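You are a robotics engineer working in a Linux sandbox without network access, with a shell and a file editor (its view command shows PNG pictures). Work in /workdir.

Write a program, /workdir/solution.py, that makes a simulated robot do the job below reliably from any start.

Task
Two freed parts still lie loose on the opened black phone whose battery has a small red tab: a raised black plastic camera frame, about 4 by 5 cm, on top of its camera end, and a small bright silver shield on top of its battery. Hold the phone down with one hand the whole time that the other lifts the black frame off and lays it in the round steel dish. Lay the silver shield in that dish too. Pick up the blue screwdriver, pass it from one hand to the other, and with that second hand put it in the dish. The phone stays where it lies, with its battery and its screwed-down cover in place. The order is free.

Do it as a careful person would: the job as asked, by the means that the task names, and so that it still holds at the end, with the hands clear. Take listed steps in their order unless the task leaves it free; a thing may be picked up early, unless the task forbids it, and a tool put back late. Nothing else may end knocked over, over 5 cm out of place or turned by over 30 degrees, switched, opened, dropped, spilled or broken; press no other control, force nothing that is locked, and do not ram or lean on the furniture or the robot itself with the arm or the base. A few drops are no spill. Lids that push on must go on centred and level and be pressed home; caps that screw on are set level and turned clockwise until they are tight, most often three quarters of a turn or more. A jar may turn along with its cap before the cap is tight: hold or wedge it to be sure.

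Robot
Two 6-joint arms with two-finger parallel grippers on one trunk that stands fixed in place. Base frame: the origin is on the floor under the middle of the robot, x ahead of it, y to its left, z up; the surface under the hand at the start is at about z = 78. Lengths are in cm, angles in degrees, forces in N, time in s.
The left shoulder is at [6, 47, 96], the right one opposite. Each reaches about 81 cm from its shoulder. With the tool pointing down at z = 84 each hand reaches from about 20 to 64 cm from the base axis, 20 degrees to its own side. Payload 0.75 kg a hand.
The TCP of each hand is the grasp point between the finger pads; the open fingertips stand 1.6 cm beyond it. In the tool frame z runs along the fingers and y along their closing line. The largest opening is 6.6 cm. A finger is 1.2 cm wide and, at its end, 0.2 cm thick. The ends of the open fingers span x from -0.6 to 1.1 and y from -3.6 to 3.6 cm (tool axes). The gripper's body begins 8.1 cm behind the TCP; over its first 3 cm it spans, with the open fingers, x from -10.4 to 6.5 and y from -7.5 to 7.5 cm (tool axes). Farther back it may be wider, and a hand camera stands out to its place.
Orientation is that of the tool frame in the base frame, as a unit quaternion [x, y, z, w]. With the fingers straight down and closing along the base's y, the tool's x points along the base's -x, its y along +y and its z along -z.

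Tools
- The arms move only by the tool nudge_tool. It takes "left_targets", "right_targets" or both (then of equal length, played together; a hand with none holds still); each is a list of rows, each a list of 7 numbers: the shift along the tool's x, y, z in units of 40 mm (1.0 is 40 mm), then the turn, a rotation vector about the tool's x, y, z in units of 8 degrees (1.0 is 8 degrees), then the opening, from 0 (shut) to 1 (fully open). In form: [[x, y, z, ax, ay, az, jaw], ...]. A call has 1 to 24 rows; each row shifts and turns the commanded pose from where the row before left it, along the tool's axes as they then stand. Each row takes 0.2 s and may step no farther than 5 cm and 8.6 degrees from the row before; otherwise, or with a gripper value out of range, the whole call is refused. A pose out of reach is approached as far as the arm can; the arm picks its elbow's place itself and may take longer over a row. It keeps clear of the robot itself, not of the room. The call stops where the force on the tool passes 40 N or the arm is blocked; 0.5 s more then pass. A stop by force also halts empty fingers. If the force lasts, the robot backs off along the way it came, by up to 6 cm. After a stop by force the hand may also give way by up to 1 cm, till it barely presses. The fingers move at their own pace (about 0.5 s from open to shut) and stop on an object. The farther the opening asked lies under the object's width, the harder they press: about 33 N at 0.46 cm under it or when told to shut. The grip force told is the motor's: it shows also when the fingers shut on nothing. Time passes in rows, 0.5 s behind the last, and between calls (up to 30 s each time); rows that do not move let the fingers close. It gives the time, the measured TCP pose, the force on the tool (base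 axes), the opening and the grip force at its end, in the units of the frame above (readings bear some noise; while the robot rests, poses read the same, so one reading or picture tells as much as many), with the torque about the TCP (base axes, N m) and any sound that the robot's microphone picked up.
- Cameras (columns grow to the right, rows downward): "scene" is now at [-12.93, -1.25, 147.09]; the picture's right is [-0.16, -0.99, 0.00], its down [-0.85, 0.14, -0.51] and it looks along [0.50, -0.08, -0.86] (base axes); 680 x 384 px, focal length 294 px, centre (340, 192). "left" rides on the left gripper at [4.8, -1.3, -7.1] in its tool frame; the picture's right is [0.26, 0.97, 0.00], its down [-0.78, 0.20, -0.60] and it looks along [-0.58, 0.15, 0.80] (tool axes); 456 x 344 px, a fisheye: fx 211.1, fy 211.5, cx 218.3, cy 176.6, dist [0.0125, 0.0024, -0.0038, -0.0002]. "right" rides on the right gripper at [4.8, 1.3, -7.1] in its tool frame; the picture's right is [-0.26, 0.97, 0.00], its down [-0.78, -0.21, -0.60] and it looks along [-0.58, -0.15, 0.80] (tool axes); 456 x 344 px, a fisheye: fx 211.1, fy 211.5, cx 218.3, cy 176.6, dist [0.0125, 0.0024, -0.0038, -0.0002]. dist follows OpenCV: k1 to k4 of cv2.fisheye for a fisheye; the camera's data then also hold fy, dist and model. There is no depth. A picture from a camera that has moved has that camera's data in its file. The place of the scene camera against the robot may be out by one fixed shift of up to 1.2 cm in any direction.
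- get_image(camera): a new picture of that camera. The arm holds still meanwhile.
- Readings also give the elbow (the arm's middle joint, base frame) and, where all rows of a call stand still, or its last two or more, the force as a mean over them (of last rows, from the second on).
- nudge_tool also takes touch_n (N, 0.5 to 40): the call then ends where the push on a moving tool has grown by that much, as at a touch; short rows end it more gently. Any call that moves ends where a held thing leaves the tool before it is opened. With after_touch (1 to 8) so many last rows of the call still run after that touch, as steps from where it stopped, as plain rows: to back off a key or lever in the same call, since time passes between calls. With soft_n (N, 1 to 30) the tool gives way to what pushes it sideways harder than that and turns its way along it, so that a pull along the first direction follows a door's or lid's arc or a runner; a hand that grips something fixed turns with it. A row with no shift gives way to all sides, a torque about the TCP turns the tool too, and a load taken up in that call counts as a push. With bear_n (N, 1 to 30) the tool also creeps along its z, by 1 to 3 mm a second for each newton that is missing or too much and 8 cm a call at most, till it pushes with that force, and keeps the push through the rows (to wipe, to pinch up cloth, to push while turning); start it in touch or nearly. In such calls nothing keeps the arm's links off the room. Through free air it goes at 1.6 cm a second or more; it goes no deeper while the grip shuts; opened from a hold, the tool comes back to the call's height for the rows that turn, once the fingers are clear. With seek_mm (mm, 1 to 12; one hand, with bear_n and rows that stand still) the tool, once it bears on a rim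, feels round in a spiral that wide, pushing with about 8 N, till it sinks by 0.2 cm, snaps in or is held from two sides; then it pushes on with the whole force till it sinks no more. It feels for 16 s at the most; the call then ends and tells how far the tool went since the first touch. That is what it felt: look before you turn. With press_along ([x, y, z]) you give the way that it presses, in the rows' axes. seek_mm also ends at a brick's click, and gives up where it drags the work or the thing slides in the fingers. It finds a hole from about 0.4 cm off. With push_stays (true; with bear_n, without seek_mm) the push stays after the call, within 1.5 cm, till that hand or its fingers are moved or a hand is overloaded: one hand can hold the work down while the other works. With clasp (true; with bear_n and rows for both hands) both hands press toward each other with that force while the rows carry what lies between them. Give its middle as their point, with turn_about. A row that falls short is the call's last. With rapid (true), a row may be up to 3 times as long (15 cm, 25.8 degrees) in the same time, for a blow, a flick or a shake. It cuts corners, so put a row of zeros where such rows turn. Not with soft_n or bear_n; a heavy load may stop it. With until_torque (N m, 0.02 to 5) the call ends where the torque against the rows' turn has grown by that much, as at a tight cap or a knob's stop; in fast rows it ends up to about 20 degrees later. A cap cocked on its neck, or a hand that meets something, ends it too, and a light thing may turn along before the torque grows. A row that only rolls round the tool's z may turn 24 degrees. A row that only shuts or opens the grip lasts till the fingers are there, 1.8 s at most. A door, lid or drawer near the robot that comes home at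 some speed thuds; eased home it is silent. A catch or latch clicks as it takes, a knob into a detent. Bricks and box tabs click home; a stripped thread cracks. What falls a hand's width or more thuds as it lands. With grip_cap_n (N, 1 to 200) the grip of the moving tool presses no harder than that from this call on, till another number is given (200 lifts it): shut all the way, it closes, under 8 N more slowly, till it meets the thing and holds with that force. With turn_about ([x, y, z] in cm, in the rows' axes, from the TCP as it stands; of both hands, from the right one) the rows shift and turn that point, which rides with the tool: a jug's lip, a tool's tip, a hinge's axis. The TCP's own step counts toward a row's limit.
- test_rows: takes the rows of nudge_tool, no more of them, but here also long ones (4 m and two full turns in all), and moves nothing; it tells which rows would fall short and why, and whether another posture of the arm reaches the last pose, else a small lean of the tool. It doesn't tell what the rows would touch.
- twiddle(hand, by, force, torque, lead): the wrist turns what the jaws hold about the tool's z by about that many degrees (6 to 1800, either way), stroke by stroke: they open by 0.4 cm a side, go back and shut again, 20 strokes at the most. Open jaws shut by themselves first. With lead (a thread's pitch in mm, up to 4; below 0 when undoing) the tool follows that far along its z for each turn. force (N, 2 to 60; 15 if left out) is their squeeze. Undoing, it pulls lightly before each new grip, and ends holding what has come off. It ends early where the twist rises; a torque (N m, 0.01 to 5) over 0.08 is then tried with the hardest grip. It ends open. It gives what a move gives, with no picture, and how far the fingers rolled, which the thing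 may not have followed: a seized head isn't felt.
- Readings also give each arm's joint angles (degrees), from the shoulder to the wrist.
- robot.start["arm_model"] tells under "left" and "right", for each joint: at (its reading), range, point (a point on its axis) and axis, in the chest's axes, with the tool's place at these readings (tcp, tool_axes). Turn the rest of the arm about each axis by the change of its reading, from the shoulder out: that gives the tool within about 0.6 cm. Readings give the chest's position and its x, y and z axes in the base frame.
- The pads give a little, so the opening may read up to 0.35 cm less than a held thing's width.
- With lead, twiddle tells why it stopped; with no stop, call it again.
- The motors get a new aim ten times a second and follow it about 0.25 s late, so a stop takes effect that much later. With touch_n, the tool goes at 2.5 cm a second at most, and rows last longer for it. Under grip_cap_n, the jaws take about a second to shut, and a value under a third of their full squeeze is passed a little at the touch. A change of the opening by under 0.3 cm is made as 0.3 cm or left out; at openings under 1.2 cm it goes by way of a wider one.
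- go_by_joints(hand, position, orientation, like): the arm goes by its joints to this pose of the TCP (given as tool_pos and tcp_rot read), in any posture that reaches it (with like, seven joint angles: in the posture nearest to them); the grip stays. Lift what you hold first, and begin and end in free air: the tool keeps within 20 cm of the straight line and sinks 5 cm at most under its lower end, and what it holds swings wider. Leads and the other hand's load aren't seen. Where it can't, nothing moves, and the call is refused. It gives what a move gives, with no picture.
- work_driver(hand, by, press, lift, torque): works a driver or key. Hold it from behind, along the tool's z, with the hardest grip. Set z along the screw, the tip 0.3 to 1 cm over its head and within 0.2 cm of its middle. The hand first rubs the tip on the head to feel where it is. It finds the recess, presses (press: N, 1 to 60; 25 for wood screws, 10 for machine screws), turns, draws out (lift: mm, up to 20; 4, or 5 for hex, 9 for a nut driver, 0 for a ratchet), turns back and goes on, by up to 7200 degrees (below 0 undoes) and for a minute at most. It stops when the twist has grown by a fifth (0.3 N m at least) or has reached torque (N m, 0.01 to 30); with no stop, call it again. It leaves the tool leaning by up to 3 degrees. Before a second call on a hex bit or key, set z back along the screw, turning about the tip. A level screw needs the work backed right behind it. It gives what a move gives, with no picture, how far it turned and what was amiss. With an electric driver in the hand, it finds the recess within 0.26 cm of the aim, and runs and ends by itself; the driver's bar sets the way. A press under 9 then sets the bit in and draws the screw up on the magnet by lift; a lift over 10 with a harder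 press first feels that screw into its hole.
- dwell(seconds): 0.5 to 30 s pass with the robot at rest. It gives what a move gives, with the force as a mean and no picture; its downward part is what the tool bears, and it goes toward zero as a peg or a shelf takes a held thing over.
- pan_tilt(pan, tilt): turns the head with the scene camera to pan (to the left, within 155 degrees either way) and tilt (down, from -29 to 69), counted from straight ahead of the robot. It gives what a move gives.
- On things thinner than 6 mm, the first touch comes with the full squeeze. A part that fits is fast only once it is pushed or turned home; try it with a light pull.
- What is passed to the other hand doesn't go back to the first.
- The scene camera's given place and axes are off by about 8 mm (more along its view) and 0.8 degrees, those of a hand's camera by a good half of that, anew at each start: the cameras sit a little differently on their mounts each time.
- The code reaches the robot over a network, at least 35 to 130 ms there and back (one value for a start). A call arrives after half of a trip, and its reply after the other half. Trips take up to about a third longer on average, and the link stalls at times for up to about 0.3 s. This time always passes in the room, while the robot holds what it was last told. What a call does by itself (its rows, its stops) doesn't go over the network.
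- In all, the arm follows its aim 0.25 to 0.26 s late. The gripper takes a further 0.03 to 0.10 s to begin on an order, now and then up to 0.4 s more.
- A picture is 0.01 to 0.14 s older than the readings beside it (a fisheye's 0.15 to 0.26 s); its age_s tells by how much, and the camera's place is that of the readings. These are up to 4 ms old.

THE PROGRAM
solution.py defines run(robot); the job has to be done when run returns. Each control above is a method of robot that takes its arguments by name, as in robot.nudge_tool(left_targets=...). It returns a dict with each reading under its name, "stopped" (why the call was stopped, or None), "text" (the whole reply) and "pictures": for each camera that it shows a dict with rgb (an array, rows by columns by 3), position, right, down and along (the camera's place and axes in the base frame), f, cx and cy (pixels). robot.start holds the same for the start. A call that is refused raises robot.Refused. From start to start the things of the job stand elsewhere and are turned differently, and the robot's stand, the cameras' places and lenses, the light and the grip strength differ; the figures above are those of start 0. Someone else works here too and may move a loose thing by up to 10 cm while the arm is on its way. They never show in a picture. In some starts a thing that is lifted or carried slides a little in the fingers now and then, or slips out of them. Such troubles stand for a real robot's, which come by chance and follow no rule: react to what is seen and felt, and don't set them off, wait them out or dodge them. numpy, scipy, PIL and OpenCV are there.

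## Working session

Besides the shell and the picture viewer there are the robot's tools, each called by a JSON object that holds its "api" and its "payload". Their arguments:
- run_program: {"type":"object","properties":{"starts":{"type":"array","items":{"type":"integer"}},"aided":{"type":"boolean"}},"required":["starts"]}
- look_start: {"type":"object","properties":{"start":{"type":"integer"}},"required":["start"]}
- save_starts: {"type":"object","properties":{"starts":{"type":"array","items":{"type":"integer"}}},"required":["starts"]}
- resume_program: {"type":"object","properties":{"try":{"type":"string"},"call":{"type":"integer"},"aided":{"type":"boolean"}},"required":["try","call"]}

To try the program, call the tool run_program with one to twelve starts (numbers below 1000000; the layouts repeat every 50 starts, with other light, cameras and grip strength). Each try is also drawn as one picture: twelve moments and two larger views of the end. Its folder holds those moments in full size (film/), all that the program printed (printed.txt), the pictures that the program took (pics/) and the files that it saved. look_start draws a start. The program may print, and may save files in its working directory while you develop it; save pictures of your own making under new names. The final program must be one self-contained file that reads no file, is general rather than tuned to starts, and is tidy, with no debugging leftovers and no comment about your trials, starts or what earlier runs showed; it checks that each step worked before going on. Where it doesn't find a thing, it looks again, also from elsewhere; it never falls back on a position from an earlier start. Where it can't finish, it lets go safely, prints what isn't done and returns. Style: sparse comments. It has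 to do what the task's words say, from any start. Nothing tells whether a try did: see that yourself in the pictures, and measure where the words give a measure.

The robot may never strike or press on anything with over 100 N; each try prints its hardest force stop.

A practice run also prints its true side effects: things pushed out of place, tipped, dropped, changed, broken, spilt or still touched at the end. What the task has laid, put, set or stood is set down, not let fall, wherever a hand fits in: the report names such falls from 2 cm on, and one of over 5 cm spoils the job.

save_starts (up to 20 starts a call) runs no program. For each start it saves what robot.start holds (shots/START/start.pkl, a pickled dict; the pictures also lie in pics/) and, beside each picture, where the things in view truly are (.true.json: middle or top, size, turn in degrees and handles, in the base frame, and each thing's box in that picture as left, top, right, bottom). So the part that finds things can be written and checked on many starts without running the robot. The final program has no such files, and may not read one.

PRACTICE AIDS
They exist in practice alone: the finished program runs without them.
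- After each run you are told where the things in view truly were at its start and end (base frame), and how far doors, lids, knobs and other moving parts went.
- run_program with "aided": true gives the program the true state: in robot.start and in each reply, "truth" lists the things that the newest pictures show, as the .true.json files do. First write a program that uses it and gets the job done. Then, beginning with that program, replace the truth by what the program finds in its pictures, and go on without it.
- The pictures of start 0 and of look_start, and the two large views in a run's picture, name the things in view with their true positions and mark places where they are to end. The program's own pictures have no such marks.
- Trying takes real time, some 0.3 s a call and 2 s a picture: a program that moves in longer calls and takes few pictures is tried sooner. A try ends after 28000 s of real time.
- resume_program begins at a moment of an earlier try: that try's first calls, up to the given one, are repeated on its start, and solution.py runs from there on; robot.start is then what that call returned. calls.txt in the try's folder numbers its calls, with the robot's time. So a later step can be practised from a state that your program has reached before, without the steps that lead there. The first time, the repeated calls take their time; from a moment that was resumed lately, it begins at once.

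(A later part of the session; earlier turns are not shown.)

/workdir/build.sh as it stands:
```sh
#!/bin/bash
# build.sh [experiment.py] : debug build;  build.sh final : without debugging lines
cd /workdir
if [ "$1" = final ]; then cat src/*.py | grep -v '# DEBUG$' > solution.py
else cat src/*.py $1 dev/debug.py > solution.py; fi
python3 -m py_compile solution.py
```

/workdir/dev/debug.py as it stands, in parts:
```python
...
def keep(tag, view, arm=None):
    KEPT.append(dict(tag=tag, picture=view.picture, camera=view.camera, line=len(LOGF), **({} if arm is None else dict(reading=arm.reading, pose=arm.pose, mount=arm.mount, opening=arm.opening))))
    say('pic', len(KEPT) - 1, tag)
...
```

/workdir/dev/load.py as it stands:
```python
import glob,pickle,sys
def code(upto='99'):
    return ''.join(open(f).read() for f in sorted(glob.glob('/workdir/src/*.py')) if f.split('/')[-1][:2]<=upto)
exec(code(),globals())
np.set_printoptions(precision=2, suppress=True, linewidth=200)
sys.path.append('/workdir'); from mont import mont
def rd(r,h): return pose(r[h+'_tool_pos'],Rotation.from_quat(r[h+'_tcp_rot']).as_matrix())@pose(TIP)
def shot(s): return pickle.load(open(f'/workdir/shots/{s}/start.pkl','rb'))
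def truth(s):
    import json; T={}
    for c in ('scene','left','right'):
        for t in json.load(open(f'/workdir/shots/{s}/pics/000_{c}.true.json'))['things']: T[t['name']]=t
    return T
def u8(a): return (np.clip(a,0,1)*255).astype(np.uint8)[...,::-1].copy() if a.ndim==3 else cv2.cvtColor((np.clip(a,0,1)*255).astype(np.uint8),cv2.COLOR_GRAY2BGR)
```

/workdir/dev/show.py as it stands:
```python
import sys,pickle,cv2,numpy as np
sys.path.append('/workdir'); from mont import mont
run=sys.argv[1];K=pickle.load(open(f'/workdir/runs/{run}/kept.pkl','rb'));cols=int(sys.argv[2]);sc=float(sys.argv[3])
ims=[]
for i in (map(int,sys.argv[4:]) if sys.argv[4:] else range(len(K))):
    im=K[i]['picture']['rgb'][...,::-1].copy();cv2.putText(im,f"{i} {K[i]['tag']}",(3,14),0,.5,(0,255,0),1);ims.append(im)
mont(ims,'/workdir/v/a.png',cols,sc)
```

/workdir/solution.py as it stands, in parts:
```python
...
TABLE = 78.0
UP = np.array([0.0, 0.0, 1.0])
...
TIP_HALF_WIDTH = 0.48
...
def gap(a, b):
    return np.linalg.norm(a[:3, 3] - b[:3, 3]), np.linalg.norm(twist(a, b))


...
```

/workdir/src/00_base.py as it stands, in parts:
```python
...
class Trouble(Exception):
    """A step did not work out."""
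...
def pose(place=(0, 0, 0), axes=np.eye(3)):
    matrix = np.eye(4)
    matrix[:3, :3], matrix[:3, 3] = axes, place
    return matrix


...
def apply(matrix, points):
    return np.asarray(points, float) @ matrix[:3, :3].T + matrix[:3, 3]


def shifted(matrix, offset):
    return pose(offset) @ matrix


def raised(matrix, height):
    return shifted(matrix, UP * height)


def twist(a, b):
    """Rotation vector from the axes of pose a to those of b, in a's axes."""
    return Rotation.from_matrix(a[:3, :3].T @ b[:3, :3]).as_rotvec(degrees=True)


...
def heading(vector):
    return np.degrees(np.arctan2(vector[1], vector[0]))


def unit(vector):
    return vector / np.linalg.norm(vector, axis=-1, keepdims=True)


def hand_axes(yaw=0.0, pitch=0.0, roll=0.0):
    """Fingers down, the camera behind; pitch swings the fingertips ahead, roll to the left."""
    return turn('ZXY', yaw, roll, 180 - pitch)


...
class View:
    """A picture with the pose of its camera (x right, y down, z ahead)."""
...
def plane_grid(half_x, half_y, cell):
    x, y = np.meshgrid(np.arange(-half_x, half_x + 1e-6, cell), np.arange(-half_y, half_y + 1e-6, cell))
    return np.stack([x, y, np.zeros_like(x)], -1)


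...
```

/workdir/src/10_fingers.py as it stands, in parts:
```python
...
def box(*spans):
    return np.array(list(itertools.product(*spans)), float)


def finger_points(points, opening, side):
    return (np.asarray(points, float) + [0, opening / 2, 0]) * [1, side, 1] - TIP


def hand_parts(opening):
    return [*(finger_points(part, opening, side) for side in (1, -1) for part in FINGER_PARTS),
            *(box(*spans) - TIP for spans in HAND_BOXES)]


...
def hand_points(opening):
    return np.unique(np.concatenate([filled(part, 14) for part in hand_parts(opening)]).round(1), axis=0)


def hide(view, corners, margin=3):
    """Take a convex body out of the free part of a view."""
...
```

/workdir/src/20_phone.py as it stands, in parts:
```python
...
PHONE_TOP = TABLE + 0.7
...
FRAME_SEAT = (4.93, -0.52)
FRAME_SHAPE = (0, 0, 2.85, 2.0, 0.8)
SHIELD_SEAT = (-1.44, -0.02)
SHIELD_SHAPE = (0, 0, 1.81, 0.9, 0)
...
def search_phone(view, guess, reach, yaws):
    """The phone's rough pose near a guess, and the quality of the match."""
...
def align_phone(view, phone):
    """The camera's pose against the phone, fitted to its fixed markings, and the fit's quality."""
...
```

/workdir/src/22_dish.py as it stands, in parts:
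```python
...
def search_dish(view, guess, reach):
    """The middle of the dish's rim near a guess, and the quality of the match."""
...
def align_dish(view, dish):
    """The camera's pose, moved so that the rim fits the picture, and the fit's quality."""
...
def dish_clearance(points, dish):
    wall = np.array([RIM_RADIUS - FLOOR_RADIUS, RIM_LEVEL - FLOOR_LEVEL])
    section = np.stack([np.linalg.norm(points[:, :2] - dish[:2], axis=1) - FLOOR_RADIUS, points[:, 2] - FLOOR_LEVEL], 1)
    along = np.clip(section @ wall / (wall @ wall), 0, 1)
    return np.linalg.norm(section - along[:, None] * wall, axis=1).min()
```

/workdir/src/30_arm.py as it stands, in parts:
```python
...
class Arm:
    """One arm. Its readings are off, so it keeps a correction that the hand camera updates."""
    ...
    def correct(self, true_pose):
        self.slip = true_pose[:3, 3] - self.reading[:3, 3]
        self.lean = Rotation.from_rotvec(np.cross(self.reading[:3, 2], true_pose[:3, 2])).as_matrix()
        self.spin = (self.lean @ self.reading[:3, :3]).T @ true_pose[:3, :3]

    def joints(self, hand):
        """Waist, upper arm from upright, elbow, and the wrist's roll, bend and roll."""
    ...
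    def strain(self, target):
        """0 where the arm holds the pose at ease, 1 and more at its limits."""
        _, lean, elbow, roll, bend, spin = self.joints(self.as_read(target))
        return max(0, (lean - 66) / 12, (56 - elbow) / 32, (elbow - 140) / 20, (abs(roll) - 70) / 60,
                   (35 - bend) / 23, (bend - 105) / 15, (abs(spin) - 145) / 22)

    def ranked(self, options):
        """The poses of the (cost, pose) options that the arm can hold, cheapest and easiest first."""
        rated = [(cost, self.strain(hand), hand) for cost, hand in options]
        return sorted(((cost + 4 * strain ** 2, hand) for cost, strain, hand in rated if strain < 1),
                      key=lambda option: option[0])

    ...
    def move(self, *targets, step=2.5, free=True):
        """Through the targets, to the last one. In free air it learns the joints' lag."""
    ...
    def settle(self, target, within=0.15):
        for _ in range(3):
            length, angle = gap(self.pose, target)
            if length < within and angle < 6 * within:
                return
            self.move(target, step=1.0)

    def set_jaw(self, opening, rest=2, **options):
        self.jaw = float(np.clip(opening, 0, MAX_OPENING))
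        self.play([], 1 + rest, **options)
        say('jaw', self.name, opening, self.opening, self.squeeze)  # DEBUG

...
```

```bash
cd /workdir && cat > src/40_job.py <<'E'
# ---------------------------------------------------------------- the job

TRAVEL_LEVEL = TABLE + 8.5
BENCH = pose((42, 0, PHONE_TOP))
BASE_PLATE = (19.0, 84.0)


class Part:
    """A flat part that is pinched across its width."""

    def __init__(self, name, seat, shape, thickness, opening, grip):
        self.name, self.seat, self.width = name, pose((*seat, 0)), 2 * shape[3]
        self.corners = box((-shape[2], shape[2]), (-shape[3], shape[3]), (0, thickness))
        self.opening, self.grip = opening, grip


FRAME = Part('black frame', FRAME_SEAT, FRAME_SHAPE, 0.4, 5.2, 20)
SHIELD = Part('silver shield', SHIELD_SEAT, SHIELD_SHAPE, 0.1, 3.0, 8)


def tips_on(spot, axes):
    """The hand whose fingertip edge rests on a spot with its lower corner."""
    return pose(spot + UP * TIP_HALF_WIDTH * abs(axes[2, 0]), axes)


class Job:
    def __init__(self, robot):
        self.robot = robot
        self.left, self.right = self.arms = Arm(robot, 'left'), Arm(robot, 'right')
        self.phone = self.dish = self.holder = None
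        self.laid = []

    def other(self, arm):
        return self.right if arm is self.left else self.left

    # ------------------------------------------------------------ getting about

    def travel(self, arm, target):
        here = arm.pose
        level = max(TRAVEL_LEVEL, min(here[2, 3], target[2, 3]))
        over = [raised(end, level - end[2, 3]) for end in (here, target) if end[2, 3] < level - 0.5]
        arm.move(*(over if gap(here, target)[0] > 5 else []), target)

    def park(self, arm):
        self.travel(arm, pose((28, 30 * arm.side, 100), hand_axes()))

    def clearance(self, hand, opening):
        """Distance of a hand from the dish and the robot's base plate."""
        points = apply(hand, hand_points(opening))
        return min(dish_clearance(points, self.dish), np.maximum(*(points[:, ::2] - BASE_PLATE).T).min())

    # ------------------------------------------------------------ looking

    def look(self, arm):
        view = arm.look()
        other = self.other(arm)
        for part in hand_parts(other.opening):
            hide(view, apply(other.pose, part), 5)
        return view

    def overview(self, pan=0, tilt=50):
        self.robot.pan_tilt(pan=pan, tilt=tilt)
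        view = View(self.robot.get_image(camera='scene')['pictures']['scene'])
        keep('scene', view)  # DEBUG
        return view

    def survey(self):
        view = self.overview()
        phone, quality = search_phone(view, BENCH, 24, range(-180, 180, 6))
        self.phone, quality = search_phone(view, phone, 1, range(-5, 6))
        self.dish, dish_quality = search_dish(view, BENCH[:3, 3], 30)
        say('survey', self.phone[:3, 3], heading(self.phone[:3, 0]), quality, self.dish, dish_quality)  # DEBUG

    def fix_on_phone(self, arm):
        view = self.look(arm)
        for reach, yaws in ((4, range(-12, 13, 4)), (12, range(-40, 41, 5))):
            camera, quality = align_phone(view, search_phone(view, self.phone, reach, yaws)[0])
            say('phone quality', round(quality, 2))  # DEBUG
            if quality > 0.85:
                break
        else:
            raise Trouble('the phone is not in view')
        hand = camera @ np.linalg.inv(arm.mount)
        old = arm.pose  # DEBUG
        if self.holder is None:
            self.phone = shifted(self.phone, (arm.place - apply(self.phone, hand[:3, 3])) * [1, 1, 0])
        arm.correct(self.phone @ hand)
        say('fix', arm.name, 'shift', arm.place - old[:3, 3], twist(old, arm.pose), 'at', hand[:3, 3], 'tilt', np.degrees(arm.pose[2, :2]), 'phone', self.phone[:2, 3])  # DEBUG
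        view.camera = self.phone @ camera
        return view

    def fix_on_dish(self, arm):
        view = self.look(arm)
        dish, match = search_dish(view, self.dish, 14)
        camera, quality = align_dish(view, dish)
        say('dish quality', round(match, 2), round(quality, 2))  # DEBUG
        if quality < 0.3:
            raise Trouble('the dish is not in view')
        hand = camera @ np.linalg.inv(arm.mount)
        offset = (arm.place - hand[:3, 3]) * [1, 1, 0]
        old = arm.pose  # DEBUG
        self.dish = dish + offset
        arm.correct(shifted(hand, offset))
        say('fix', arm.name, 'shift', arm.place - old[:3, 3], twist(old, arm.pose), 'dish', self.dish)  # DEBUG
        view.camera = arm.pose @ arm.mount
        return view

    # ------------------------------------------------------------ the loose parts

    def hold_phone(self, holder, picker_poses):
        """Press shut fingers on the phone's far end from the frame, leaning out of the picker's way."""
        taken = KDTree(np.concatenate([apply(hand, hand_points(FRAME.opening)) for hand in picker_poses]))
        spot = apply(self.phone, (-5.9, 0.6 * holder.side, 0))
        options = [((abs(pitch) + abs(roll)) / 60 + abs(yaw) / 90,
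                    tips_on(spot, self.phone[:3, :3] @ hand_axes(yaw, pitch, roll)))
                   for yaw in range(-75, 76, 15) for pitch in range(0, 51, 10) for roll in range(-50, 51, 10)]
        for _, hand in holder.ranked(options):
            points = apply(hand, hand_points(0))
            if (points[:, 2].min() > PHONE_TOP - 0.3 and self.clearance(hand, 0) > 1
                    and taken.query(points, distance_upper_bound=4)[0].min() > 4):
                break
        else:
            raise Trouble('no room to hold the phone')
        hold = np.linalg.inv(self.phone) @ hand
        say('hold', holder.name, hold[:3, 2], hold[:3, 0], holder.joints(hand))  # DEBUG
        self.travel(holder, raised(self.phone @ hold, 6))
        self.fix_on_phone(holder)
        holder.move(raised(self.phone @ hold, 2))
        self.fix_on_phone(holder)
        holder.set_jaw(0, grip_cap_n=15)
        holder.settle(raised(self.phone @ hold, 1.5))
        holder.move(raised(self.phone @ hold, -0.8), step=0.3, free=False)
        self.holder = holder

    def pinch(self, arm, part, pitch):
        grasp = part.seat @ tips_on(np.zeros(3), hand_axes(0, pitch))
        self.travel(arm, raised(self.phone @ grasp, 6))
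        self.fix_on_phone(arm)
        arm.jaw = part.opening
        arm.move(raised(self.phone @ grasp, 2.5))
        self.fix_on_phone(arm)
        arm.settle(raised(self.phone @ grasp, 1.3))
        self.fix_on_phone(arm)
        arm.settle(raised(self.phone @ grasp, 1.1))
        arm.move(raised(self.phone @ grasp, -0.25), step=0.25, free=False)
        self.look(arm)  # DEBUG
        arm.set_jaw(0, rest=6, grip_cap_n=part.grip)
        arm.load = apply(np.linalg.inv(grasp) @ part.seat, part.corners)
        arm.move(raised(self.phone @ grasp, 2), step=0.5, free=False)
        self.look(arm)  # DEBUG

    def laying_poses(self, arm, load, opening):
        """(cost, pose) for setting the load down on the dish's floor, best first."""
        body = np.concatenate([load, finger_points([(0.75, 0, 1.6), (-0.2, 0, 1.6)], 0, 1)])
        outward = heading(self.dish - arm.shoulder)
        options = []
        for yaw, pitch in itertools.product(outward + np.arange(-30, 31, 10), range(0, 51, 5)):
            axes = hand_axes(yaw, pitch)
            points = body @ axes.T
            middle = points[:-2].mean(0)
            fall = middle[2] - points[:, 2].min()
            for spot in plane_grid(3, 3, 0.75).reshape(-1, 3):
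                spread = np.linalg.norm((points - middle + spot)[:, :2], axis=1).max()
                if spread < FLOOR_RADIUS + 0.2:
                    crowd = sum(max(0, 4 - np.linalg.norm(spot - other)) for other in self.laid)
                    place = (*(self.dish + spot - middle)[:2], FLOOR_LEVEL - points[:, 2].min())
                    options.append((fall + 0.2 * crowd + 0.1 * spread, pose(place, axes)))
        return ((cost, hand) for cost, hand in arm.ranked(options) if self.clearance(hand, opening) > 0.6)

    def lay_in_dish(self, arm, opening):
        cost, hand = next(self.laying_poses(arm, arm.load, opening))
        self.travel(arm, shifted(raised(hand, 8), -3 * unit((hand[:3, 3] - arm.shoulder) * [1, 1, 0])))
        self.fix_on_dish(arm)
        cost, hand = next(self.laying_poses(arm, arm.load, opening))
        say('lay', cost, hand[:3, 3] - self.dish, hand[:3, 2], arm.joints(hand), self.clearance(hand, opening))  # DEBUG
        hand = shifted(hand, -self.dish * [1, 1, 0])
        for height in (6.5, 2.5):
            arm.move(shifted(raised(hand, height), self.dish * [1, 1, 0]), step=1.2)
            self.fix_on_dish(arm)
        hand = shifted(hand, self.dish * [1, 1, 0])
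        arm.move(raised(hand, 1.5), step=0.6)
        arm.move(raised(hand, -0.1), step=0.3, free=False)
        self.look(arm)  # DEBUG
        self.laid.append((apply(hand, arm.load).mean(0) - self.dish) * [1, 1, 0])
        arm.set_jaw(opening)
        arm.load = None
        self.look(arm)  # DEBUG
        arm.move(raised(hand, 1.5), raised(hand, 7), step=0.8, free=False)
        self.fix_on_dish(arm)


E
cat > dev/e6.py <<'E'
def run(robot):
    job = Job(robot)
    L, R = job.arms
    for a in job.arms: job.park(a)
    job.survey()
    picker = min(job.arms, key=lambda a: np.linalg.norm(job.dish - a.shoulder))
    holder = job.other(picker)
    pitch = 15
    grasp = job.phone @ FRAME.seat @ tips_on(np.zeros(3), hand_axes(0, pitch))
    job.hold_phone(holder, [raised(grasp, h) for h in (0, 3, 6)])
    job.look(holder); job.overview()
    job.pinch(picker, FRAME, pitch)
    job.overview()
    job.lay_in_dish(picker, 5.0)
    job.look(holder); say(holder.place, holder.force)
    holder.move(raised(holder.pose, 4), step=.5, free=False); job.holder = None
    job.park(holder)
    picker.set_jaw(6.6)
    job.pinch(picker, SHIELD, pitch)
    job.lay_in_dish(picker, 2.8)
    job.park(picker)
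    t = robot.truth['blue screwdriver']
    R.set_jaw(6.6)
    yaw = (t['yaw'] - 90 + 90) % 180 - 90
    for h, dy in ((8, 0), (4, 0), (2, 0), (4, 60)):
        job.travel(R, pose(np.array(t['centre']) + UP * h, hand_axes(yaw + dy)))
        job.look(R)
E
./build.sh dev/e6.py && python3 - <<'E'
exec(open('/workdir/dev/load.py').read())
import types,time
def say(*a): print(*a)
d=shot(0); robot=types.SimpleNamespace(start=d)
j=Job(robot); j.dish=np.array([53.9,0.9,82.3])
for pitch in (0,15):
  grasp=tips_on(np.zeros(3),hand_axes(0,pitch)); load=apply(np.linalg.inv(grasp),FRAME.corners)
  for dish in ((53.9,.9),(60.6,2.5),(65.1,8.1),(57.5,-7.2)):
    j.dish=np.array([*dish,82.3]);t=time.time()
    c,h=next(j.laying_poses(j.left,load,5.0),(None,np.eye(4))); print(dish,c,h[:3,3]-j.dish,h[:3,2],j.left.strain(h),time.time()-t)
E
```

```text
(53.9, 0.9) 2.1783307027600314 [-0.68  0.68 -2.67] [ 0.36 -0.35 -0.87] 0.2029810513553667 0.19657063484191895
(60.6, 2.5) 3.27566130631578 [ 0.1  -0.08 -2.27] [ 0.5  -0.41 -0.77] 0.49619111688609085 0.22736048698425293
(65.1, 8.1) 3.5095360044305988 [ 0.11 -0.07 -2.27] [ 0.54 -0.35 -0.77] 0.5519730962695293 0.23726105690002441
(57.5, -7.2) None [-57.5   7.2 -82.3] [0. 0. 1.] 7.669143300966859 0.22938227653503418
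(53.9, 0.9) 1.7492311844255677 [ 0.01 -0.01 -3.24] [ 0.36 -0.35 -0.87] 0.34421651663902986 0.1954953670501709
(60.6, 2.5) 4.764873784669638 [ 1.53 -0.77 -2.78] [ 0.56 -0.31 -0.77] 0.851144078169197 0.32091331481933594
(65.1, 8.1) 4.94395790057957 [ 1.53 -0.77 -2.78] [ 0.54 -0.35 -0.77] 0.8764114558156872 0.3212103843688965
(57.5, -7.2) None [-57.5   7.2 -82.3] [0. 0. 1.] 7.669143300966859 0.20339083671569824
```

{"api": "run_program", "payload": {"starts": [0], "aided": true}}

```text
start 0: the program crashed; ended at 7 s after 4 calls; force stops 0; side effects: none; picture: runs/008_start0/film.png
truly, at the start (base frame, cm): opened phone middle [36.0, 10.0, 78.4], turned -90.0 degrees; camera frame middle [40.9, 9.5, 78.9], turned -90.0 degrees; steel parts dish middle [53.9, 0.9, 80.1], turned -1.0 degrees; shield can middle [34.5, 10.0, 78.8], turned -90.0 degrees; blue screwdriver middle [36.1, -3.0, 78.5], turned 166.0 degrees; phone battery middle [35.1, 10.0, 78.5], turned -90.0 degrees; board cover middle [41.1, 10.0, 78.6], turned -90.0 degrees
truly, at the end (base frame, cm): opened phone middle [36.0, 10.0, 78.4], turned -90.0 degrees; camera frame middle [40.9, 9.5, 78.9], turned -90.0 degrees; steel parts dish middle [53.9, 0.9, 80.1], turned -1.0 degrees; shield can middle [34.5, 10.0, 78.8], turned -90.0 degrees; blue screwdriver middle [36.1, -3.0, 78.5], turned 166.0 degrees; phone battery middle [35.1, 10.0, 78.5], turned -90.0 degrees; board cover middle [41.1, 10.0, 78.6], turned -90.0 degrees
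Traceback (most recent call last):
  File "solution.py", line 831, in run
    _run(SPY)
    ~~~~^^^^^
  File "solution.py", line 784, in run
    job.hold_phone(holder, [raised(grasp, h) for h in (0, 3, 6)])
    ~~~~~~~~~~~~~~^^^^^^^^^^^^^^^^^^^^^^^^^^^^^^^^^^^^^^^^^^^^^^^
  File "solution.py", line 706, in hold_phone
    raise Trouble('no room to hold the phone')
<run_path>.Trouble: no room to hold the phone
```

```bash
cd /workdir && wc -l src/*.py && cat > dev/c5.py <<'E'
exec(open('/workdir/dev/load.py').read())
import types,time
def say(*a): print(*a)
d=shot(0); robot=types.SimpleNamespace(start=d)
j=Job(robot); j.dish=np.array([58,0.9,82.3])
for ph,holder in (((36,10),j.right),((36,0),j.left),((36,15),j.right)):
 j.phone=pose((*ph,PHONE_TOP))
 for pp in (0,15):
  grasp = j.phone @ FRAME.seat @ tips_on(np.zeros(3), hand_axes(0, pp))
  taken = KDTree(np.concatenate([apply(raised(grasp,h), hand_points(FRAME.opening)) for h in (0,3,6)]))
  spot = apply(j.phone, (-5.9, 0.6 * holder.side, 0))
  res=[]
  for yaw in range(-105,106,15):
    for pitch in range(-10,61,10):
      for roll in range(-50,51,10):
        hand=tips_on(spot,hand_axes(yaw,pitch,roll))
        st=holder.strain(hand)
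        if st>.8: continue
        P=apply(hand,hand_points(0))
        if P[:,2].min()<PHONE_TOP-.4: continue
        res.append((min(taken.query(P[::3],distance_upper_bound=8)[0].min(),8),j.clearance(hand,0),st,yaw,pitch,roll,np.degrees(np.arccos(-hand[2,2])),holder.joints(hand)[4]))
  res=np.array(res); res=res[res[:,1]>1]
  print(ph,holder.name,pp)
  for lim in (35,45,55):
    r=res[res[:,6]<=lim]; r=r[np.argsort(-r[:,0])][:3]; print(lim,*r)
E
python3 dev/c5.py
```

```text
  182 src/00_base.py
   81 src/10_fingers.py
   96 src/20_phone.py
   44 src/22_dish.py
  180 src/30_arm.py
  191 src/40_job.py
  774 total
(36, 10) right 0
35 [  2.     1.61   0.17 -30.    10.    20.    22.27  51.  ] [  1.63   1.97   0.29 -30.     0.    30.    30.    28.4 ] [  1.58   1.17   0.39 -45.    10.    20.    22.27  59.48]
45 [  2.     1.61   0.17 -30.    10.    20.    22.27  51.  ] [ 1.99  1.31  0.57  0.   20.   30.   35.53 21.97] [  1.63   1.97   0.29 -30.     0.    30.    30.    28.4 ]
55 [  2.     1.61   0.17 -30.    10.    20.    22.27  51.  ] [ 1.99  1.31  0.57  0.   20.   30.   35.53 21.97] [  1.63   1.97   0.29 -30.     0.    30.    30.    28.4 ]
(36, 10) right 15
35 [  0.85   1.01   0.34  75.    30.   -10.    31.47  27.23] [  0.29   1.65   0.42  45.    20.   -10.    22.27  59.41] [  0.28   1.53   0.33 -15.    10.    30.    31.47  27.33]
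45 [  0.85   1.01   0.34  75.    30.   -10.    31.47  27.23] [  0.29   1.65   0.42  45.    20.   -10.    22.27  59.41] [  0.28   1.53   0.33 -15.    10.    30.    31.47  27.33]
55 [  0.85   1.01   0.34  75.    30.   -10.    31.47  27.23] [  0.48   4.19   0.56 -15.   -10.    50.    50.73  22.04] [  0.29   1.65   0.42  45.    20.   -10.    22.27  59.41]
(36, 0) left 0
35 [  1.99   1.61   0.    30.    10.   -20.    22.27  34.96] [  1.62   1.83   0.01 -60.    20.    10.    22.27  34.84] [  1.56   1.17   0.   -45.    10.    20.    22.27  63.57]
45 [  1.99   1.61   0.    30.    10.   -20.    22.27  34.96] [  1.62   1.83   0.01 -60.    20.    10.    22.27  34.84] [   1.58    2.2     0.69 -105.     40.     20.     43.96   19.13]
55 [  1.99   1.61   0.    30.    10.   -20.    22.27  34.96] [  1.72   4.19   0.68  15.   -10.   -50.    50.73  29.67] [  1.62   1.83   0.01 -60.    20.    10.    22.27  34.84]
(36, 0) left 15
35 [  0.36   1.83   0.23 -75.    20.    10.    22.27  29.76] [  0.25   1.65   0.   -45.    20.    10.    22.27  42.06] [  0.24   1.22   0.    30.    20.   -10.    22.27  55.24]
45 [  0.36   1.83   0.23 -75.    20.    10.    22.27  29.76] [  0.25   1.65   0.   -45.    20.    10.    22.27  42.06] [  0.24   1.22   0.    30.    20.   -10.    22.27  55.24]
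55 [  1.22   4.19   0.68  15.   -10.   -50.    50.73  29.67] [  0.79   4.9    0.59   0.     0.   -50.    50.    30.16] [  0.42   6.49   0.27   0.   -10.   -50.    50.73  40.  ]
(36, 15) right 0
35 [  1.63   1.97   0.24 -30.     0.    30.    30.    37.72] [  1.47   1.53   0.21 -15.    10.    30.    31.47  36.55] [ 1.42  2.29  0.27 75.   30.    0.   30.   38.37]
45 [  2.75   1.18   0.65 -30.     0.    40.    40.    20.03] [ 2.25  1.71  0.64 75.   40.    0.   40.   20.2 ] [ 2.22  1.09  0.61 60.   40.    0.   40.   21.05]
55 [  2.75   1.18   0.65 -30.     0.    40.    40.    20.03] [ 2.25  1.71  0.64 75.   40.    0.   40.   20.2 ] [ 2.22  1.09  0.61 60.   40.    0.   40.   21.05]
(36, 15) right 15
35 [  0.85   1.01   0.22  75.    30.   -10.    31.47  36.51] [  0.28   1.53   0.21 -15.    10.    30.    31.47  36.55] [  0.24   2.1    0.15 -45.   -10.    30.    31.47  34.07]
45 [  0.85   1.01   0.22  75.    30.   -10.    31.47  36.51] [  0.28   1.53   0.21 -15.    10.    30.    31.47  36.55] [  0.26   2.46   0.75 -30.   -10.    40.    41.03  17.86]
55 [  0.85   1.01   0.22  75.    30.   -10.    31.47  36.51] [  0.48   4.19   0.64 -15.   -10.    50.    50.73  20.35] [  0.28   1.53   0.21 -15.    10.    30.    31.47  36.55]
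```

```bash
cd /workdir && sed -i 's/^BASE_PLATE = .*/BASE_PLATE = (18.2, 83.5)/' src/40_job.py && cat > dev/c5.py <<'E'
exec(open('/workdir/dev/load.py').read())
import types,time
def say(*a): print(*a)
d=shot(0); robot=types.SimpleNamespace(start=d)
j=Job(robot); j.dish=np.array([58,0.9,82.3])
for ph,holder in (((36,10),j.right),((36,0),j.left),((36,5),j.right),((41,5),j.right)):
 j.phone=pose((*ph,PHONE_TOP))
 spot = apply(j.phone, (-6.1, 2.0 * holder.side, 0))
 C=[]
 for yaw in range(-180,180,15):
    for pitch in range(-40,61,10):
      for roll in range(-60,61,10):
        hand=tips_on(spot,hand_axes(yaw,pitch,roll))
        st=holder.strain(hand)
        if st>.75: continue
        P=apply(hand,hand_points(0))
        if P[:,2].min()<PHONE_TOP-.4 or j.clearance(hand,0)<1: continue
        C.append((P[::4],(j.clearance(hand,0),st,yaw,pitch,roll,np.degrees(np.arccos(-hand[2,2])),holder.joints(hand)[4])))
 for pp in (0,10,15):
  grasp = j.phone @ FRAME.seat @ tips_on(np.array([.5,0,0]), hand_axes(0, pp))
  taken = KDTree(np.concatenate([apply(raised(grasp,h), hand_points(FRAME.opening)) for h in (0,3)]))
  res=np.array([(min(taken.query(P,distance_upper_bound=8)[0].min(),8),*x) for P,x in C])
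  print(ph,holder.name,pp)
  for lim in (35,48,65):
    r=res[res[:,6]<=lim]; r=r[np.argsort(-r[:,0])][:3]; print(lim,*r.round(1))
E
python3 dev/c5.py
```

```text
(36, 10) right 0
35 [  4.3   1.2   0.1 -30.   20.   20.   28.   55.6] [  4.    1.4   0.1  60.   30.  -10.   31.5  31.9] [  3.8   1.5   0.1 -30.   10.   30.   31.5  32.7]
48 [  4.3   1.2   0.1 -30.   20.   20.   28.   55.6] [  4.    1.4   0.1  60.   30.  -10.   31.5  31.9] [  3.8   1.5   0.1 -30.   10.   30.   31.5  32.7]
65 [  4.3   1.2   0.1 -30.   20.   20.   28.   55.6] [  4.    1.4   0.1  60.   30.  -10.   31.5  31.9] [  3.8   1.5   0.1 -30.   10.   30.   31.5  32.7]
(36, 10) right 10
35 [  3.    1.4   0.1  60.   30.  -10.   31.5  31.9] [  2.6   1.6   0.4  75.   30.  -10.   31.5  24.9] [  2.5   1.3   0.   45.   30.  -10.   31.5  42.3]
48 [  3.    1.4   0.1  60.   30.  -10.   31.5  31.9] [ 2.9  1.   0.6 45.  40.   0.  40.  22.3] [  2.6   1.6   0.4  75.   30.  -10.   31.5  24.9]
65 [  3.    1.4   0.1  60.   30.  -10.   31.5  31.9] [ 2.9  1.   0.6 45.  40.   0.  40.  22.3] [  2.8   4.2   0.7 -30.  -20.   50.   52.8  22.5]
(36, 10) right 15
35 [  2.8   1.4   0.1  60.   30.  -10.   31.5  31.9] [  2.4   1.3   0.   45.   30.  -10.   31.5  42.3] [  1.9   2.3   0.   60.   20.  -10.   22.3  48.2]
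48 [  2.8   1.4   0.1  60.   30.  -10.   31.5  31.9] [  2.4   1.3   0.   45.   30.  -10.   31.5  42.3] [ 2.2  1.   0.6 45.  40.   0.  40.  22.3]
65 [  2.8   1.4   0.1  60.   30.  -10.   31.5  31.9] [  2.4   1.3   0.   45.   30.  -10.   31.5  42.3] [  2.3   2.3   0.7 150.   20.  -50.   52.8  22.1]
(36, 0) left 0
35 [  4.5   1.2   0.   30.   20.  -20.   28.   40.7] [   4.5    1.5    0.6 -150.   -10.    30.    31.5   20.2] [  4.3   1.4   0.7 -60.   30.   10.   31.5  18.8]
48 [  4.5   1.2   0.   30.   20.  -20.   28.   40.7] [   4.5    1.5    0.6 -150.   -10.    30.    31.5   20.2] [  4.3   1.4   0.7 -60.   30.   10.   31.5  18.8]
65 [  4.5   1.2   0.   30.   20.  -20.   28.   40.7] [   4.5    1.5    0.6 -150.   -10.    30.    31.5   20.2] [  4.3   1.4   0.7 -60.   30.   10.   31.5  18.8]
(36, 0) left 10
35 [  3.1   1.4   0.7 -60.   30.   10.   31.5  18.8] [  2.7   1.2   0.   30.   20.  -20.   28.   40.7] [  2.6   1.3   0.2 -45.   30.   10.   31.5  29.3]
48 [  3.1   1.4   0.7 -60.   30.   10.   31.5  18.8] [ 2.9  1.   0.4 45.  40.   0.  40.  91.1] [  2.7   1.2   0.   30.   20.  -20.   28.   40.7]
65 [  3.1   1.4   0.7 -60.   30.   10.   31.5  18.8] [  2.9   4.8   0.7  15.  -10.  -50.   50.7  30.8] [ 2.9  1.   0.4 45.  40.   0.  40.  91.1]
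(36, 0) left 15
35 [  2.7   1.4   0.7 -60.   30.   10.   31.5  18.8] [  2.4   1.3   0.2 -45.   30.   10.   31.5  29.3] [  1.8   2.3   0.1 -60.   20.   10.   22.3  33. ]
48 [  2.7   1.4   0.7 -60.   30.   10.   31.5  18.8] [ 2.5  1.   0.4 45.  40.   0.  40.  91.1] [  2.4   1.3   0.2 -45.   30.   10.   31.5  29.3]
65 [  2.7   1.4   0.7 -60.   30.   10.   31.5  18.8] [  2.6   4.8   0.7  15.  -10.  -50.   50.7  30.8] [ 2.5  1.   0.4 45.  40.   0.  40.  91.1]
(36, 5) right 0
35 [  4.3   1.2   0.  -30.   20.   20.   28.   47.4] [  4.    1.4   0.4  60.   30.  -10.   31.5  24.8] [  3.8   1.5   0.4 -30.   10.   30.   31.5  25.8]
48 [  4.3   1.2   0.  -30.   20.   20.   28.   47.4] [  4.    1.4   0.4  60.   30.  -10.   31.5  24.8] [  3.8   1.5   0.4 -30.   10.   30.   31.5  25.8]
65 [  4.3   1.2   0.  -30.   20.   20.   28.   47.4] [  4.    1.4   0.4  60.   30.  -10.   31.5  24.8] [  3.8   1.5   0.4 -30.   10.   30.   31.5  25.8]
(36, 5) right 10
35 [  3.    1.4   0.4  60.   30.  -10.   31.5  24.8] [  2.6   1.6   0.7  75.   30.  -10.   31.5  17.9] [  2.5   1.3   0.   45.   30.  -10.   31.5  35.2]
48 [  3.    1.4   0.4  60.   30.  -10.   31.5  24.8] [  2.6   1.6   0.7  75.   30.  -10.   31.5  17.9] [  2.5   1.3   0.   45.   30.  -10.   31.5  35.2]
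65 [  3.    1.4   0.4  60.   30.  -10.   31.5  24.8] [  2.6   1.6   0.7  75.   30.  -10.   31.5  17.9] [  2.5   1.3   0.   45.   30.  -10.   31.5  35.2]
(36, 5) right 15
35 [  2.8   1.4   0.4  60.   30.  -10.   31.5  24.8] [  2.4   1.3   0.   45.   30.  -10.   31.5  35.2] [  1.9   2.3   0.   60.   20.  -10.   22.3  39.9]
48 [  2.8   1.4   0.4  60.   30.  -10.   31.5  24.8] [  2.4   1.3   0.   45.   30.  -10.   31.5  35.2] [  1.9   2.3   0.   60.   20.  -10.   22.3  39.9]
65 [  2.8   1.4   0.4  60.   30.  -10.   31.5  24.8] [  2.4   1.3   0.   45.   30.  -10.   31.5  35.2] [  1.9   4.8   0.6 -15.  -10.   50.   50.7  26.5]
(41, 5) right 0
35 [  4.3   5.4   0.  -30.   20.   20.   28.   47.3] [   4.3    1.     0.  -180.   -30.     0.    30.    56.8] [   4.1    4.5    0.5 -120.   -30.    10.    31.5   24.2]
48 [  7.1   2.8   0.   45.   40.  -20.   44.   34.7] [  6.8   3.9   0.1 -30.   30.   30.   41.4  45.5] [   6.8    1.     0.  -135.   -40.    20.    44.    34.4]
65 [  8.    1.9   0.   60.   20.  -50.   52.8  64.6] [  8.    2.2   0.1  30.   50.  -20.   52.8  46.1] [  8.    1.6   0.1  30.   40.  -40.   54.1  68.2]
(41, 5) right 10
35 [  3.    4.7   0.4  60.   30.  -10.   31.5  25.2] [  2.6   5.8   0.6  75.   30.  -10.   31.5  20.4] [  2.6   5.    0.3 -30.   30.   10.   31.5  68.1]
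48 [  5.5   2.8   0.   45.   40.  -20.   44.   34.7] [  5.4   3.3   0.  -30.   40.   20.   44.   64.6] [  5.2   3.2   0.6  60.   40.  -20.   44.   20.6]
65 [  6.7   1.6   0.   45.   40.  -40.   54.1  52.9] [  6.6   1.9   0.   60.   20.  -50.   52.8  64.6] [  6.6   2.1   0.   75.   20.  -50.   52.8  49.5]
(41, 5) right 15
35 [  2.8   4.7   0.4  60.   30.  -10.   31.5  25.2] [  2.4   4.5   0.   45.   30.  -10.   31.5  34.6] [  1.9   4.5   0.   45.   20.  -20.   28.   56.4]
48 [  4.8   2.8   0.   45.   40.  -20.   44.   34.7] [  4.6   3.3   0.  -30.   40.   20.   44.   64.6] [  4.5   3.3   0.   30.   40.  -20.   44.   49.2]
65 [  5.8   1.6   0.   45.   40.  -40.   54.1  52.9] [  5.7   1.9   0.   60.   20.  -50.   52.8  64.6] [  5.7   2.1   0.   75.   20.  -50.   52.8  49.5]
```

```bash
cd /workdir && python3 - <<'E'
s=open('src/40_job.py').read()
a=s.index('        taken = KDTree');b=s.index('        hold = np.linalg.inv(self.phone) @ hand')
s=s[:a]+'''        taken = KDTree(np.concatenate([apply(hand, hand_points(FRAME.opening)) for hand in picker_poses]))
        spot = apply(self.phone, (-6.3, 1.9 * holder.side, 0))
        options = []
        for angles in itertools.product(range(-75, 76, 15), range(0, 41, 5), range(-40, 41, 10)):
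            hand = tips_on(spot, self.phone[:3, :3] @ hand_axes(*angles))
            if holder.strain(hand) < 0.8 and hand[2, 2] < -0.7:
                apart = taken.query(apply(hand, hand_points(0)[::4]), distance_upper_bound=5)[0].min()
                room = min(apart, 2 * self.clearance(hand, 0), 5)
                if room > 1.8:
                    options.append((hand[2, 2] - room, hand))
        if not options:
            raise Trouble('no room to hold the phone')
        room, hand = holder.ranked(options)[0]
        say('room', room, self.clearance(hand, 0))  # DEBUG
'''+s[b:]
open('src/40_job.py','w').write(s)
E
sed -i 's/pitch = 15/pitch = 10/' dev/e6.py; ./build.sh dev/e6.py
```

```text
(no output)
```

{"api": "run_program", "payload": {"starts": [0], "aided": true}}

```text
start 0: the program ran to its end; ended at 151 s after 113 calls; force stops 0; side effects: camera bezel was dropped, not set down; camera frame was let fall 7 cm into its place; picture: runs/009_start0/film.png
truly, at the start (base frame, cm): opened phone middle [36.0, 10.0, 78.4], turned -90.0 degrees; camera frame middle [40.9, 9.5, 78.9], turned -90.0 degrees; steel parts dish middle [53.9, 0.9, 80.1], turned -1.0 degrees; shield can middle [34.5, 10.0, 78.8], turned -90.0 degrees; blue screwdriver middle [36.1, -3.0, 78.5], turned 166.0 degrees; phone battery middle [35.1, 10.0, 78.5], turned -90.0 degrees; board cover middle [41.1, 10.0, 78.6], turned -90.0 degrees
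truly, at the end (base frame, cm): opened phone middle [36.2, 9.4, 78.4], turned -92.0 degrees; camera frame middle [51.5, 2.0, 78.6], turned -143.0 degrees; steel parts dish middle [53.9, 0.9, 80.1], turned -1.0 degrees; shield can middle [47.4, 6.5, 78.1], turned 143.0 degrees; blue screwdriver middle [36.1, -3.0, 78.5], turned 166.0 degrees; phone battery middle [35.3, 9.5, 78.5], turned -92.0 degrees; board cover middle [41.3, 9.3, 78.6], turned -92.0 degrees; small plastic cup middle [70.5, -11.0, 80.0], turned -90.0 degrees; customer's battery middle [75.0, -3.5, 78.2], turned -84.0 degrees; customer's board middle [75.0, 6.0, 78.1], turned -90.0 degrees; usb plug middle [71.1, 20.0, 79.1], turned -90.0 degrees
truly, parts that move: charger switch turns from -9 (shut) to 9 (open) degrees: -9 at the start, -9 to -9 on the way, -9 at the end; phone power button slides from 0 (shut) to 1 (open) mm: -0 at the start, -0 to -0 on the way, -0 at the end; heater knob turns from 0 (shut) to 120 (open) degrees: 0 at the start, 0 to 0 on the way, 0 at the end
```

```bash
cd /workdir && cut -c1-190 runs/009_start0/log.txt | grep -v 'pic ' | head -120; rm -f v/a.png; python3 dev/show.py 009_start0 6 0.55
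```

```text
  1 move left to [ 28.  30. 100.] off [-0.04  0.15  0.22] 1.0 F [ 9.66 -7.78  5.47] w 6.6 strain 0
  2 move right to [ 28. -30. 100.] off [-0.28 -0.01  0.26] 0.8 F [9.76 8.52 4.38] w 6.6 strain 0
  4 survey [36.75 10.   78.7 ] 1.0 0.8644543886184692 [54.5   1.25 82.3 ] 0.9673182368278503
  4 room -3.3213204419516122 1.4186215247942187
  4 hold right [ 0.47  0.29 -0.84] [-0.77  0.6  -0.22] [ 73.06  56.01  66.6  -36.45  36.57 131.83]
  5 move right to [30.48  7.99 84.81] off [-0.04 -0.05 -0.02] 0.4 F [-2.22 -8.84  3.53] w 6.6 strain 0
  7 phone quality 0.94
  7 fix right shift [ 0.   -0.    0.01] [0.99 0.43 2.77] at [-5.   -2.69  6.09] tilt [-11.47  28.28] phone [35.39 10.73]
  8 move right to [29.13  8.72 80.81] off [ 0.15 -0.    0.47] 0.6 F [1.22 4.1  5.26] w 6.6 strain 0
 10 phone quality 0.96
 10 fix right shift [0.   0.   0.05] [-0.29 -0.03  0.16] at [-6.1  -1.96  2.58] tilt [-12.63  29.27] phone [35.32 10.76]
 11 jaw right 0 0.0 14.1
 12 move right to [29.06  8.75 80.31] off [-0.02 -0.35 -0.31] 0.7 F [ -3.88 -18.39   3.17] w 0.0 strain 0
 13 move right to [29.06  8.75 80.31] off [-0.02  0.03 -0.07] 0.2 F [ -3.38 -15.79   3.81] w 0.0 strain 0
 14 move right to [29.06  8.75 78.01] off [0.07 0.33 0.86] 1.0 F [-1.09 -4.1  11.18] w 0.0 strain 0
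 19 move left to [40.26 10.33 84.78] off [-0.18  0.14 -0.11] 0.6 F [-4.74  6.41  2.47] w 6.6 strain 0
 21 phone quality 0.95
 21 fix left shift [-0.54  0.2  -0.07] [-1.61 -3.85  1.63] at [ 4.2  -0.17  5.9 ] tilt [-13.21   2.26] phone [35.32 10.76]
 22 move left to [40.26 10.33 81.28] off [-0.28 -0.32  0.05] 0.6 F [-12.18  13.09   1.82] w 5.2 strain 0
 24 phone quality 0.94
 24 fix left shift [-0.05  0.09 -0.09] [-0.36  0.05 -0.05] at [ 4.63 -0.77  2.55] tilt [-10.19   0.62] phone [35.32 10.76]
 25 move left to [40.26 10.33 80.08] off [ 0.05 -0.26  0.19] 0.4 F [ 2.55 -3.77  5.02] w 5.2 strain 0
 26 move left to [40.26 10.33 80.08] off [ 0.1  -0.03 -0.08] 0.4 F [ 3.28 -4.72  5.14] w 5.2 strain 0
 28 phone quality 0.94
 28 fix left shift [-0.04 -0.   -0.03] [-0.06  0.26 -0.03] at [ 4.98 -0.52  1.24] tilt [-9.84 -0.19] phone [35.32 10.76]
 29 move left to [40.26 10.33 78.53] off [ 0.2  -0.04  0.18] 0.5 F [ 2.22 -0.67  6.54] w 5.2 strain 0
 32 jaw left 0 3.91 18.8
 33 move left to [40.26 10.33 80.78] off [-0.2   0.46 -1.22] 1.3 F [-1.78  3.67 -8.35] w 3.91 strain 0
 38 move left to [52.35  3.27 87.48] off [ 0.07 -0.26 -0.19] 0.1 F [-11.85   9.73   1.22] w 3.91 strain 0.0
 40 dish quality 0.99 0.57
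 40 fix left shift [ 0.    0.   -0.16] [ 0.55  0.27 -0.39] dish [53.33  2.18 82.3 ]
 40 lay 1.6840745649486977 [-0.72  0.72 -3.05] [ 0.36 -0.34 -0.87] [-43.4   60.39  55.39  -0.03  34.22   0.05] 0.6179741131930431
 41    [call 41] nudge_tool stopped in row 4 (left hand): the held thing left the tool; the commanded pose is now the measured one
 41 STOPPED left stopped in row 4 (left hand): the held thing left the tool; the commanded pose is now the measured one
 41 move left to [52.61  2.9  85.75] off [-0.22  0.39 -0.39] 0.9 F [-16.79  15.61  -0.33] w 0.0 strain 0.25
 43 dish quality 0.97 0.6
 43 fix left shift [0.   0.   0.03] [-0.15  0.26  0.08] dish [53.16  2.09 82.3 ]
 44 move left to [52.44  2.81 81.75] off [ 0.24 -0.19  0.55] 0.6 F [ 1.34 -0.81  5.14] w 0.0 strain 0.15
 46 dish quality 0.96 0.52
 46 fix left shift [0.   0.   0.12] [ 0.04 -0.31 -0.03] dish [53.28  2.11 82.3 ]
 47 move left to [52.56  2.84 80.75] off [-0.06 -0.14  0.18] 0.9 F [ 4.73 -5.18  5.38] w 0.0 strain 0.16
 48 move left to [52.56  2.84 79.15] off [-0.06  0.06 -0.02] 0.2 F [0.43 0.51 4.29] w 0.0 strain 0.15
 51 jaw left 5.0 5.0 0.1
 54 move left to [52.56  2.84 86.25] off [-0.7   0.65 -2.24] 2.4 F [-3.47  2.77 -8.8 ] w 5.0 strain 0.26
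 56 dish quality 0.96 0.74
 56 fix left shift [ 0.    0.   -0.15] [-0.26  0.    0.14] dish [53.17  2.09 82.3 ]
 58 [29.12  9.29 78.9 ] [-0.13  0.58  0.14]
 59 move right to [29.12  9.29 82.9 ] off [0.17 0.31 0.35] 0.8 F [ 0.17 -2.08 -9.03] w 0.0 strain 0
 60 move right to [ 28. -30. 100.] off [0.23 0.07 0.77] 2.5 F [9.91 8.55 2.96] w 0.0 strain 0
 61 jaw left 6.6 6.6 0.0
 62 move left to [33.88 10.71 84.78] off [-0.01  0.18 -0.08] 0.3 F [ 4.73 -5.78  4.29] w 6.6 strain 0
 64 phone quality 0.95
 64 fix left shift [0.   0.   0.17] [-0.52 -1.15 -2.4 ] at [-1.4   0.06  6.13] tilt [-11.19  -0.12] phone [35.25 10.89]
 65 move left to [33.81 10.85 81.28] off [ 0.07 -0.15  0.34] 1.0 F [ 1.69 -4.02  5.21] w 3.09 strain 0
 67 phone quality 0.95
 67 fix left shift [ 0.    0.   -0.01] [-0.16  0.21  0.28] at [-1.48 -0.14  2.79] tilt [-10.25  -0.51] phone [35.33 10.86]
 68 move left to [33.89 10.82 80.08] off [ 0.05 -0.03  0.12] 0.5 F [ 2.39 -3.51  5.65] w 3.09 strain 0
 70 phone quality 0.94
 70 fix left shift [0.   0.   0.02] [ 0.2  -0.02  0.06] at [-1.43 -0.02  1.48] tilt [-10.29  -0.39] phone [35.36 10.85]
 71 move left to [33.92 10.8  79.88] off [-0.26  0.34 -0.24] 0.6 F [-5.22  6.2   2.31] w 3.09 strain 0
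 72 move left to [33.92 10.8  79.88] off [-0.17  0.38 -0.41] 0.9 F [-6.08  7.01  2.35] w 3.09 strain 0
 73 move left to [33.92 10.8  79.88] off [-0.15  0.25 -0.36] 0.5 F [ 1.56 -1.42 -1.84] w 3.09 strain 0
 74 move left to [33.92 10.8  78.53] off [ 0.05 -0.05  0.21] 0.3 F [-5.36  8.22  6.21] w 3.11 strain 0
 77 jaw left 0 1.75 6.5
 78 move left to [33.92 10.8  80.78] off [-0.26  0.43 -0.95] 1.5 F [-0.13 -0.52 -8.75] w 1.75 strain 0
 81    [call 81] nudge_tool stopped in row 13 (left hand): the held thing left the tool; the commanded pose is now the measured one
 81 STOPPED left stopped in row 13 (left hand): the held thing left the tool; the commanded pose is now the measured one
 81 move left to [51.72  4.15 87.04] off [-2.4   1.06 -0.7 ] 6.8 F [-7.   5.6 -2.4] w 0.0 strain 0
 83 dish quality 0.94 0.63
 83 fix left shift [ 0.    0.   -0.22] [-0.26  0.13  0.15] dish [53.28  2.32 82.3 ]
 83 lay 1.6135297454388913 [ 0.74  0.01 -3.26] [ 0.48 -0.32 -0.82] [-45.08  61.67  55.4   13.8   29.2  -21.73] 0.7357238160829911
 84 move left to [54.02  2.33 85.54] off [-0.06  0.2  -0.1 ] 0.3 F [-18.19  18.07  -0.56] w 0.0 strain 0.21
 86 dish quality 0.96 0.62
 86 fix left shift [0.  0.  0.2] [ 0.24 -0.12 -0.17] dish [53.35  2.23 82.3 ]
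 87 move left to [54.09  2.24 81.54] off [ 0.33 -0.34  0.48] 0.9 F [-3.2   3.56  4.21] w 0.0 strain 0.17
 89 dish quality 0.95 0.43
 89 fix left shift [0.   0.   0.15] [ 0.13 -0.12 -0.09] dish [53.44  2.22 82.3 ]
 90 move left to [54.18  2.23 80.54] off [ 0.25 -0.3   0.39] 0.7 F [-14.08  12.25   3.39] w 0.0 strain 0.18
 91 move left to [54.18  2.23 78.94] off [ 0.53 -0.53  0.95] 1.4 F [-2.31  1.28  4.67] w 0.0 strain 0.17
 94 jaw left 2.8 2.81 0.0
 97 move left to [54.18  2.23 86.04] off [ 0.19  0.07 -1.05] 0.9 F [-3.29  3.09 -8.22] w 2.81 strain 0.26
 99 dish quality 0.95 0.61
 99 fix left shift [ 0.    0.   -0.11] [-0.16 -0.05  0.11] dish [53.37  2.19 82.3 ]
100 move left to [ 28.  30. 100.] off [ 0.29 -0.53  0.21] 2.2 F [10.46 -8.33  3.1 ] w 2.81 strain 0
101 jaw right 6.6 6.6 0.1
102 move right to [36.1 -3.  86.5] off [-0.05  0.31  1.08] 1.4 F [-11.65 -18.38  -1.95] w 6.6 strain 0.15
105 move right to [36.1 -3.  82.5] off [-0.32  0.59  0.35] 0.5 F [2.69 3.36 5.28] w 6.6 strain 0.05
108 move right to [36.1 -3.  80.5] off [-0.47  0.36 -0.03] 0.7 F [1.98 2.34 4.72] w 6.6 strain 0.02
111 move right to [36.1 -3.  82.5] off [-0.89 -0.15 -1.62] 2.5 F [ 8.47 14.14 -5.98] w 6.6 strain 0.02
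```

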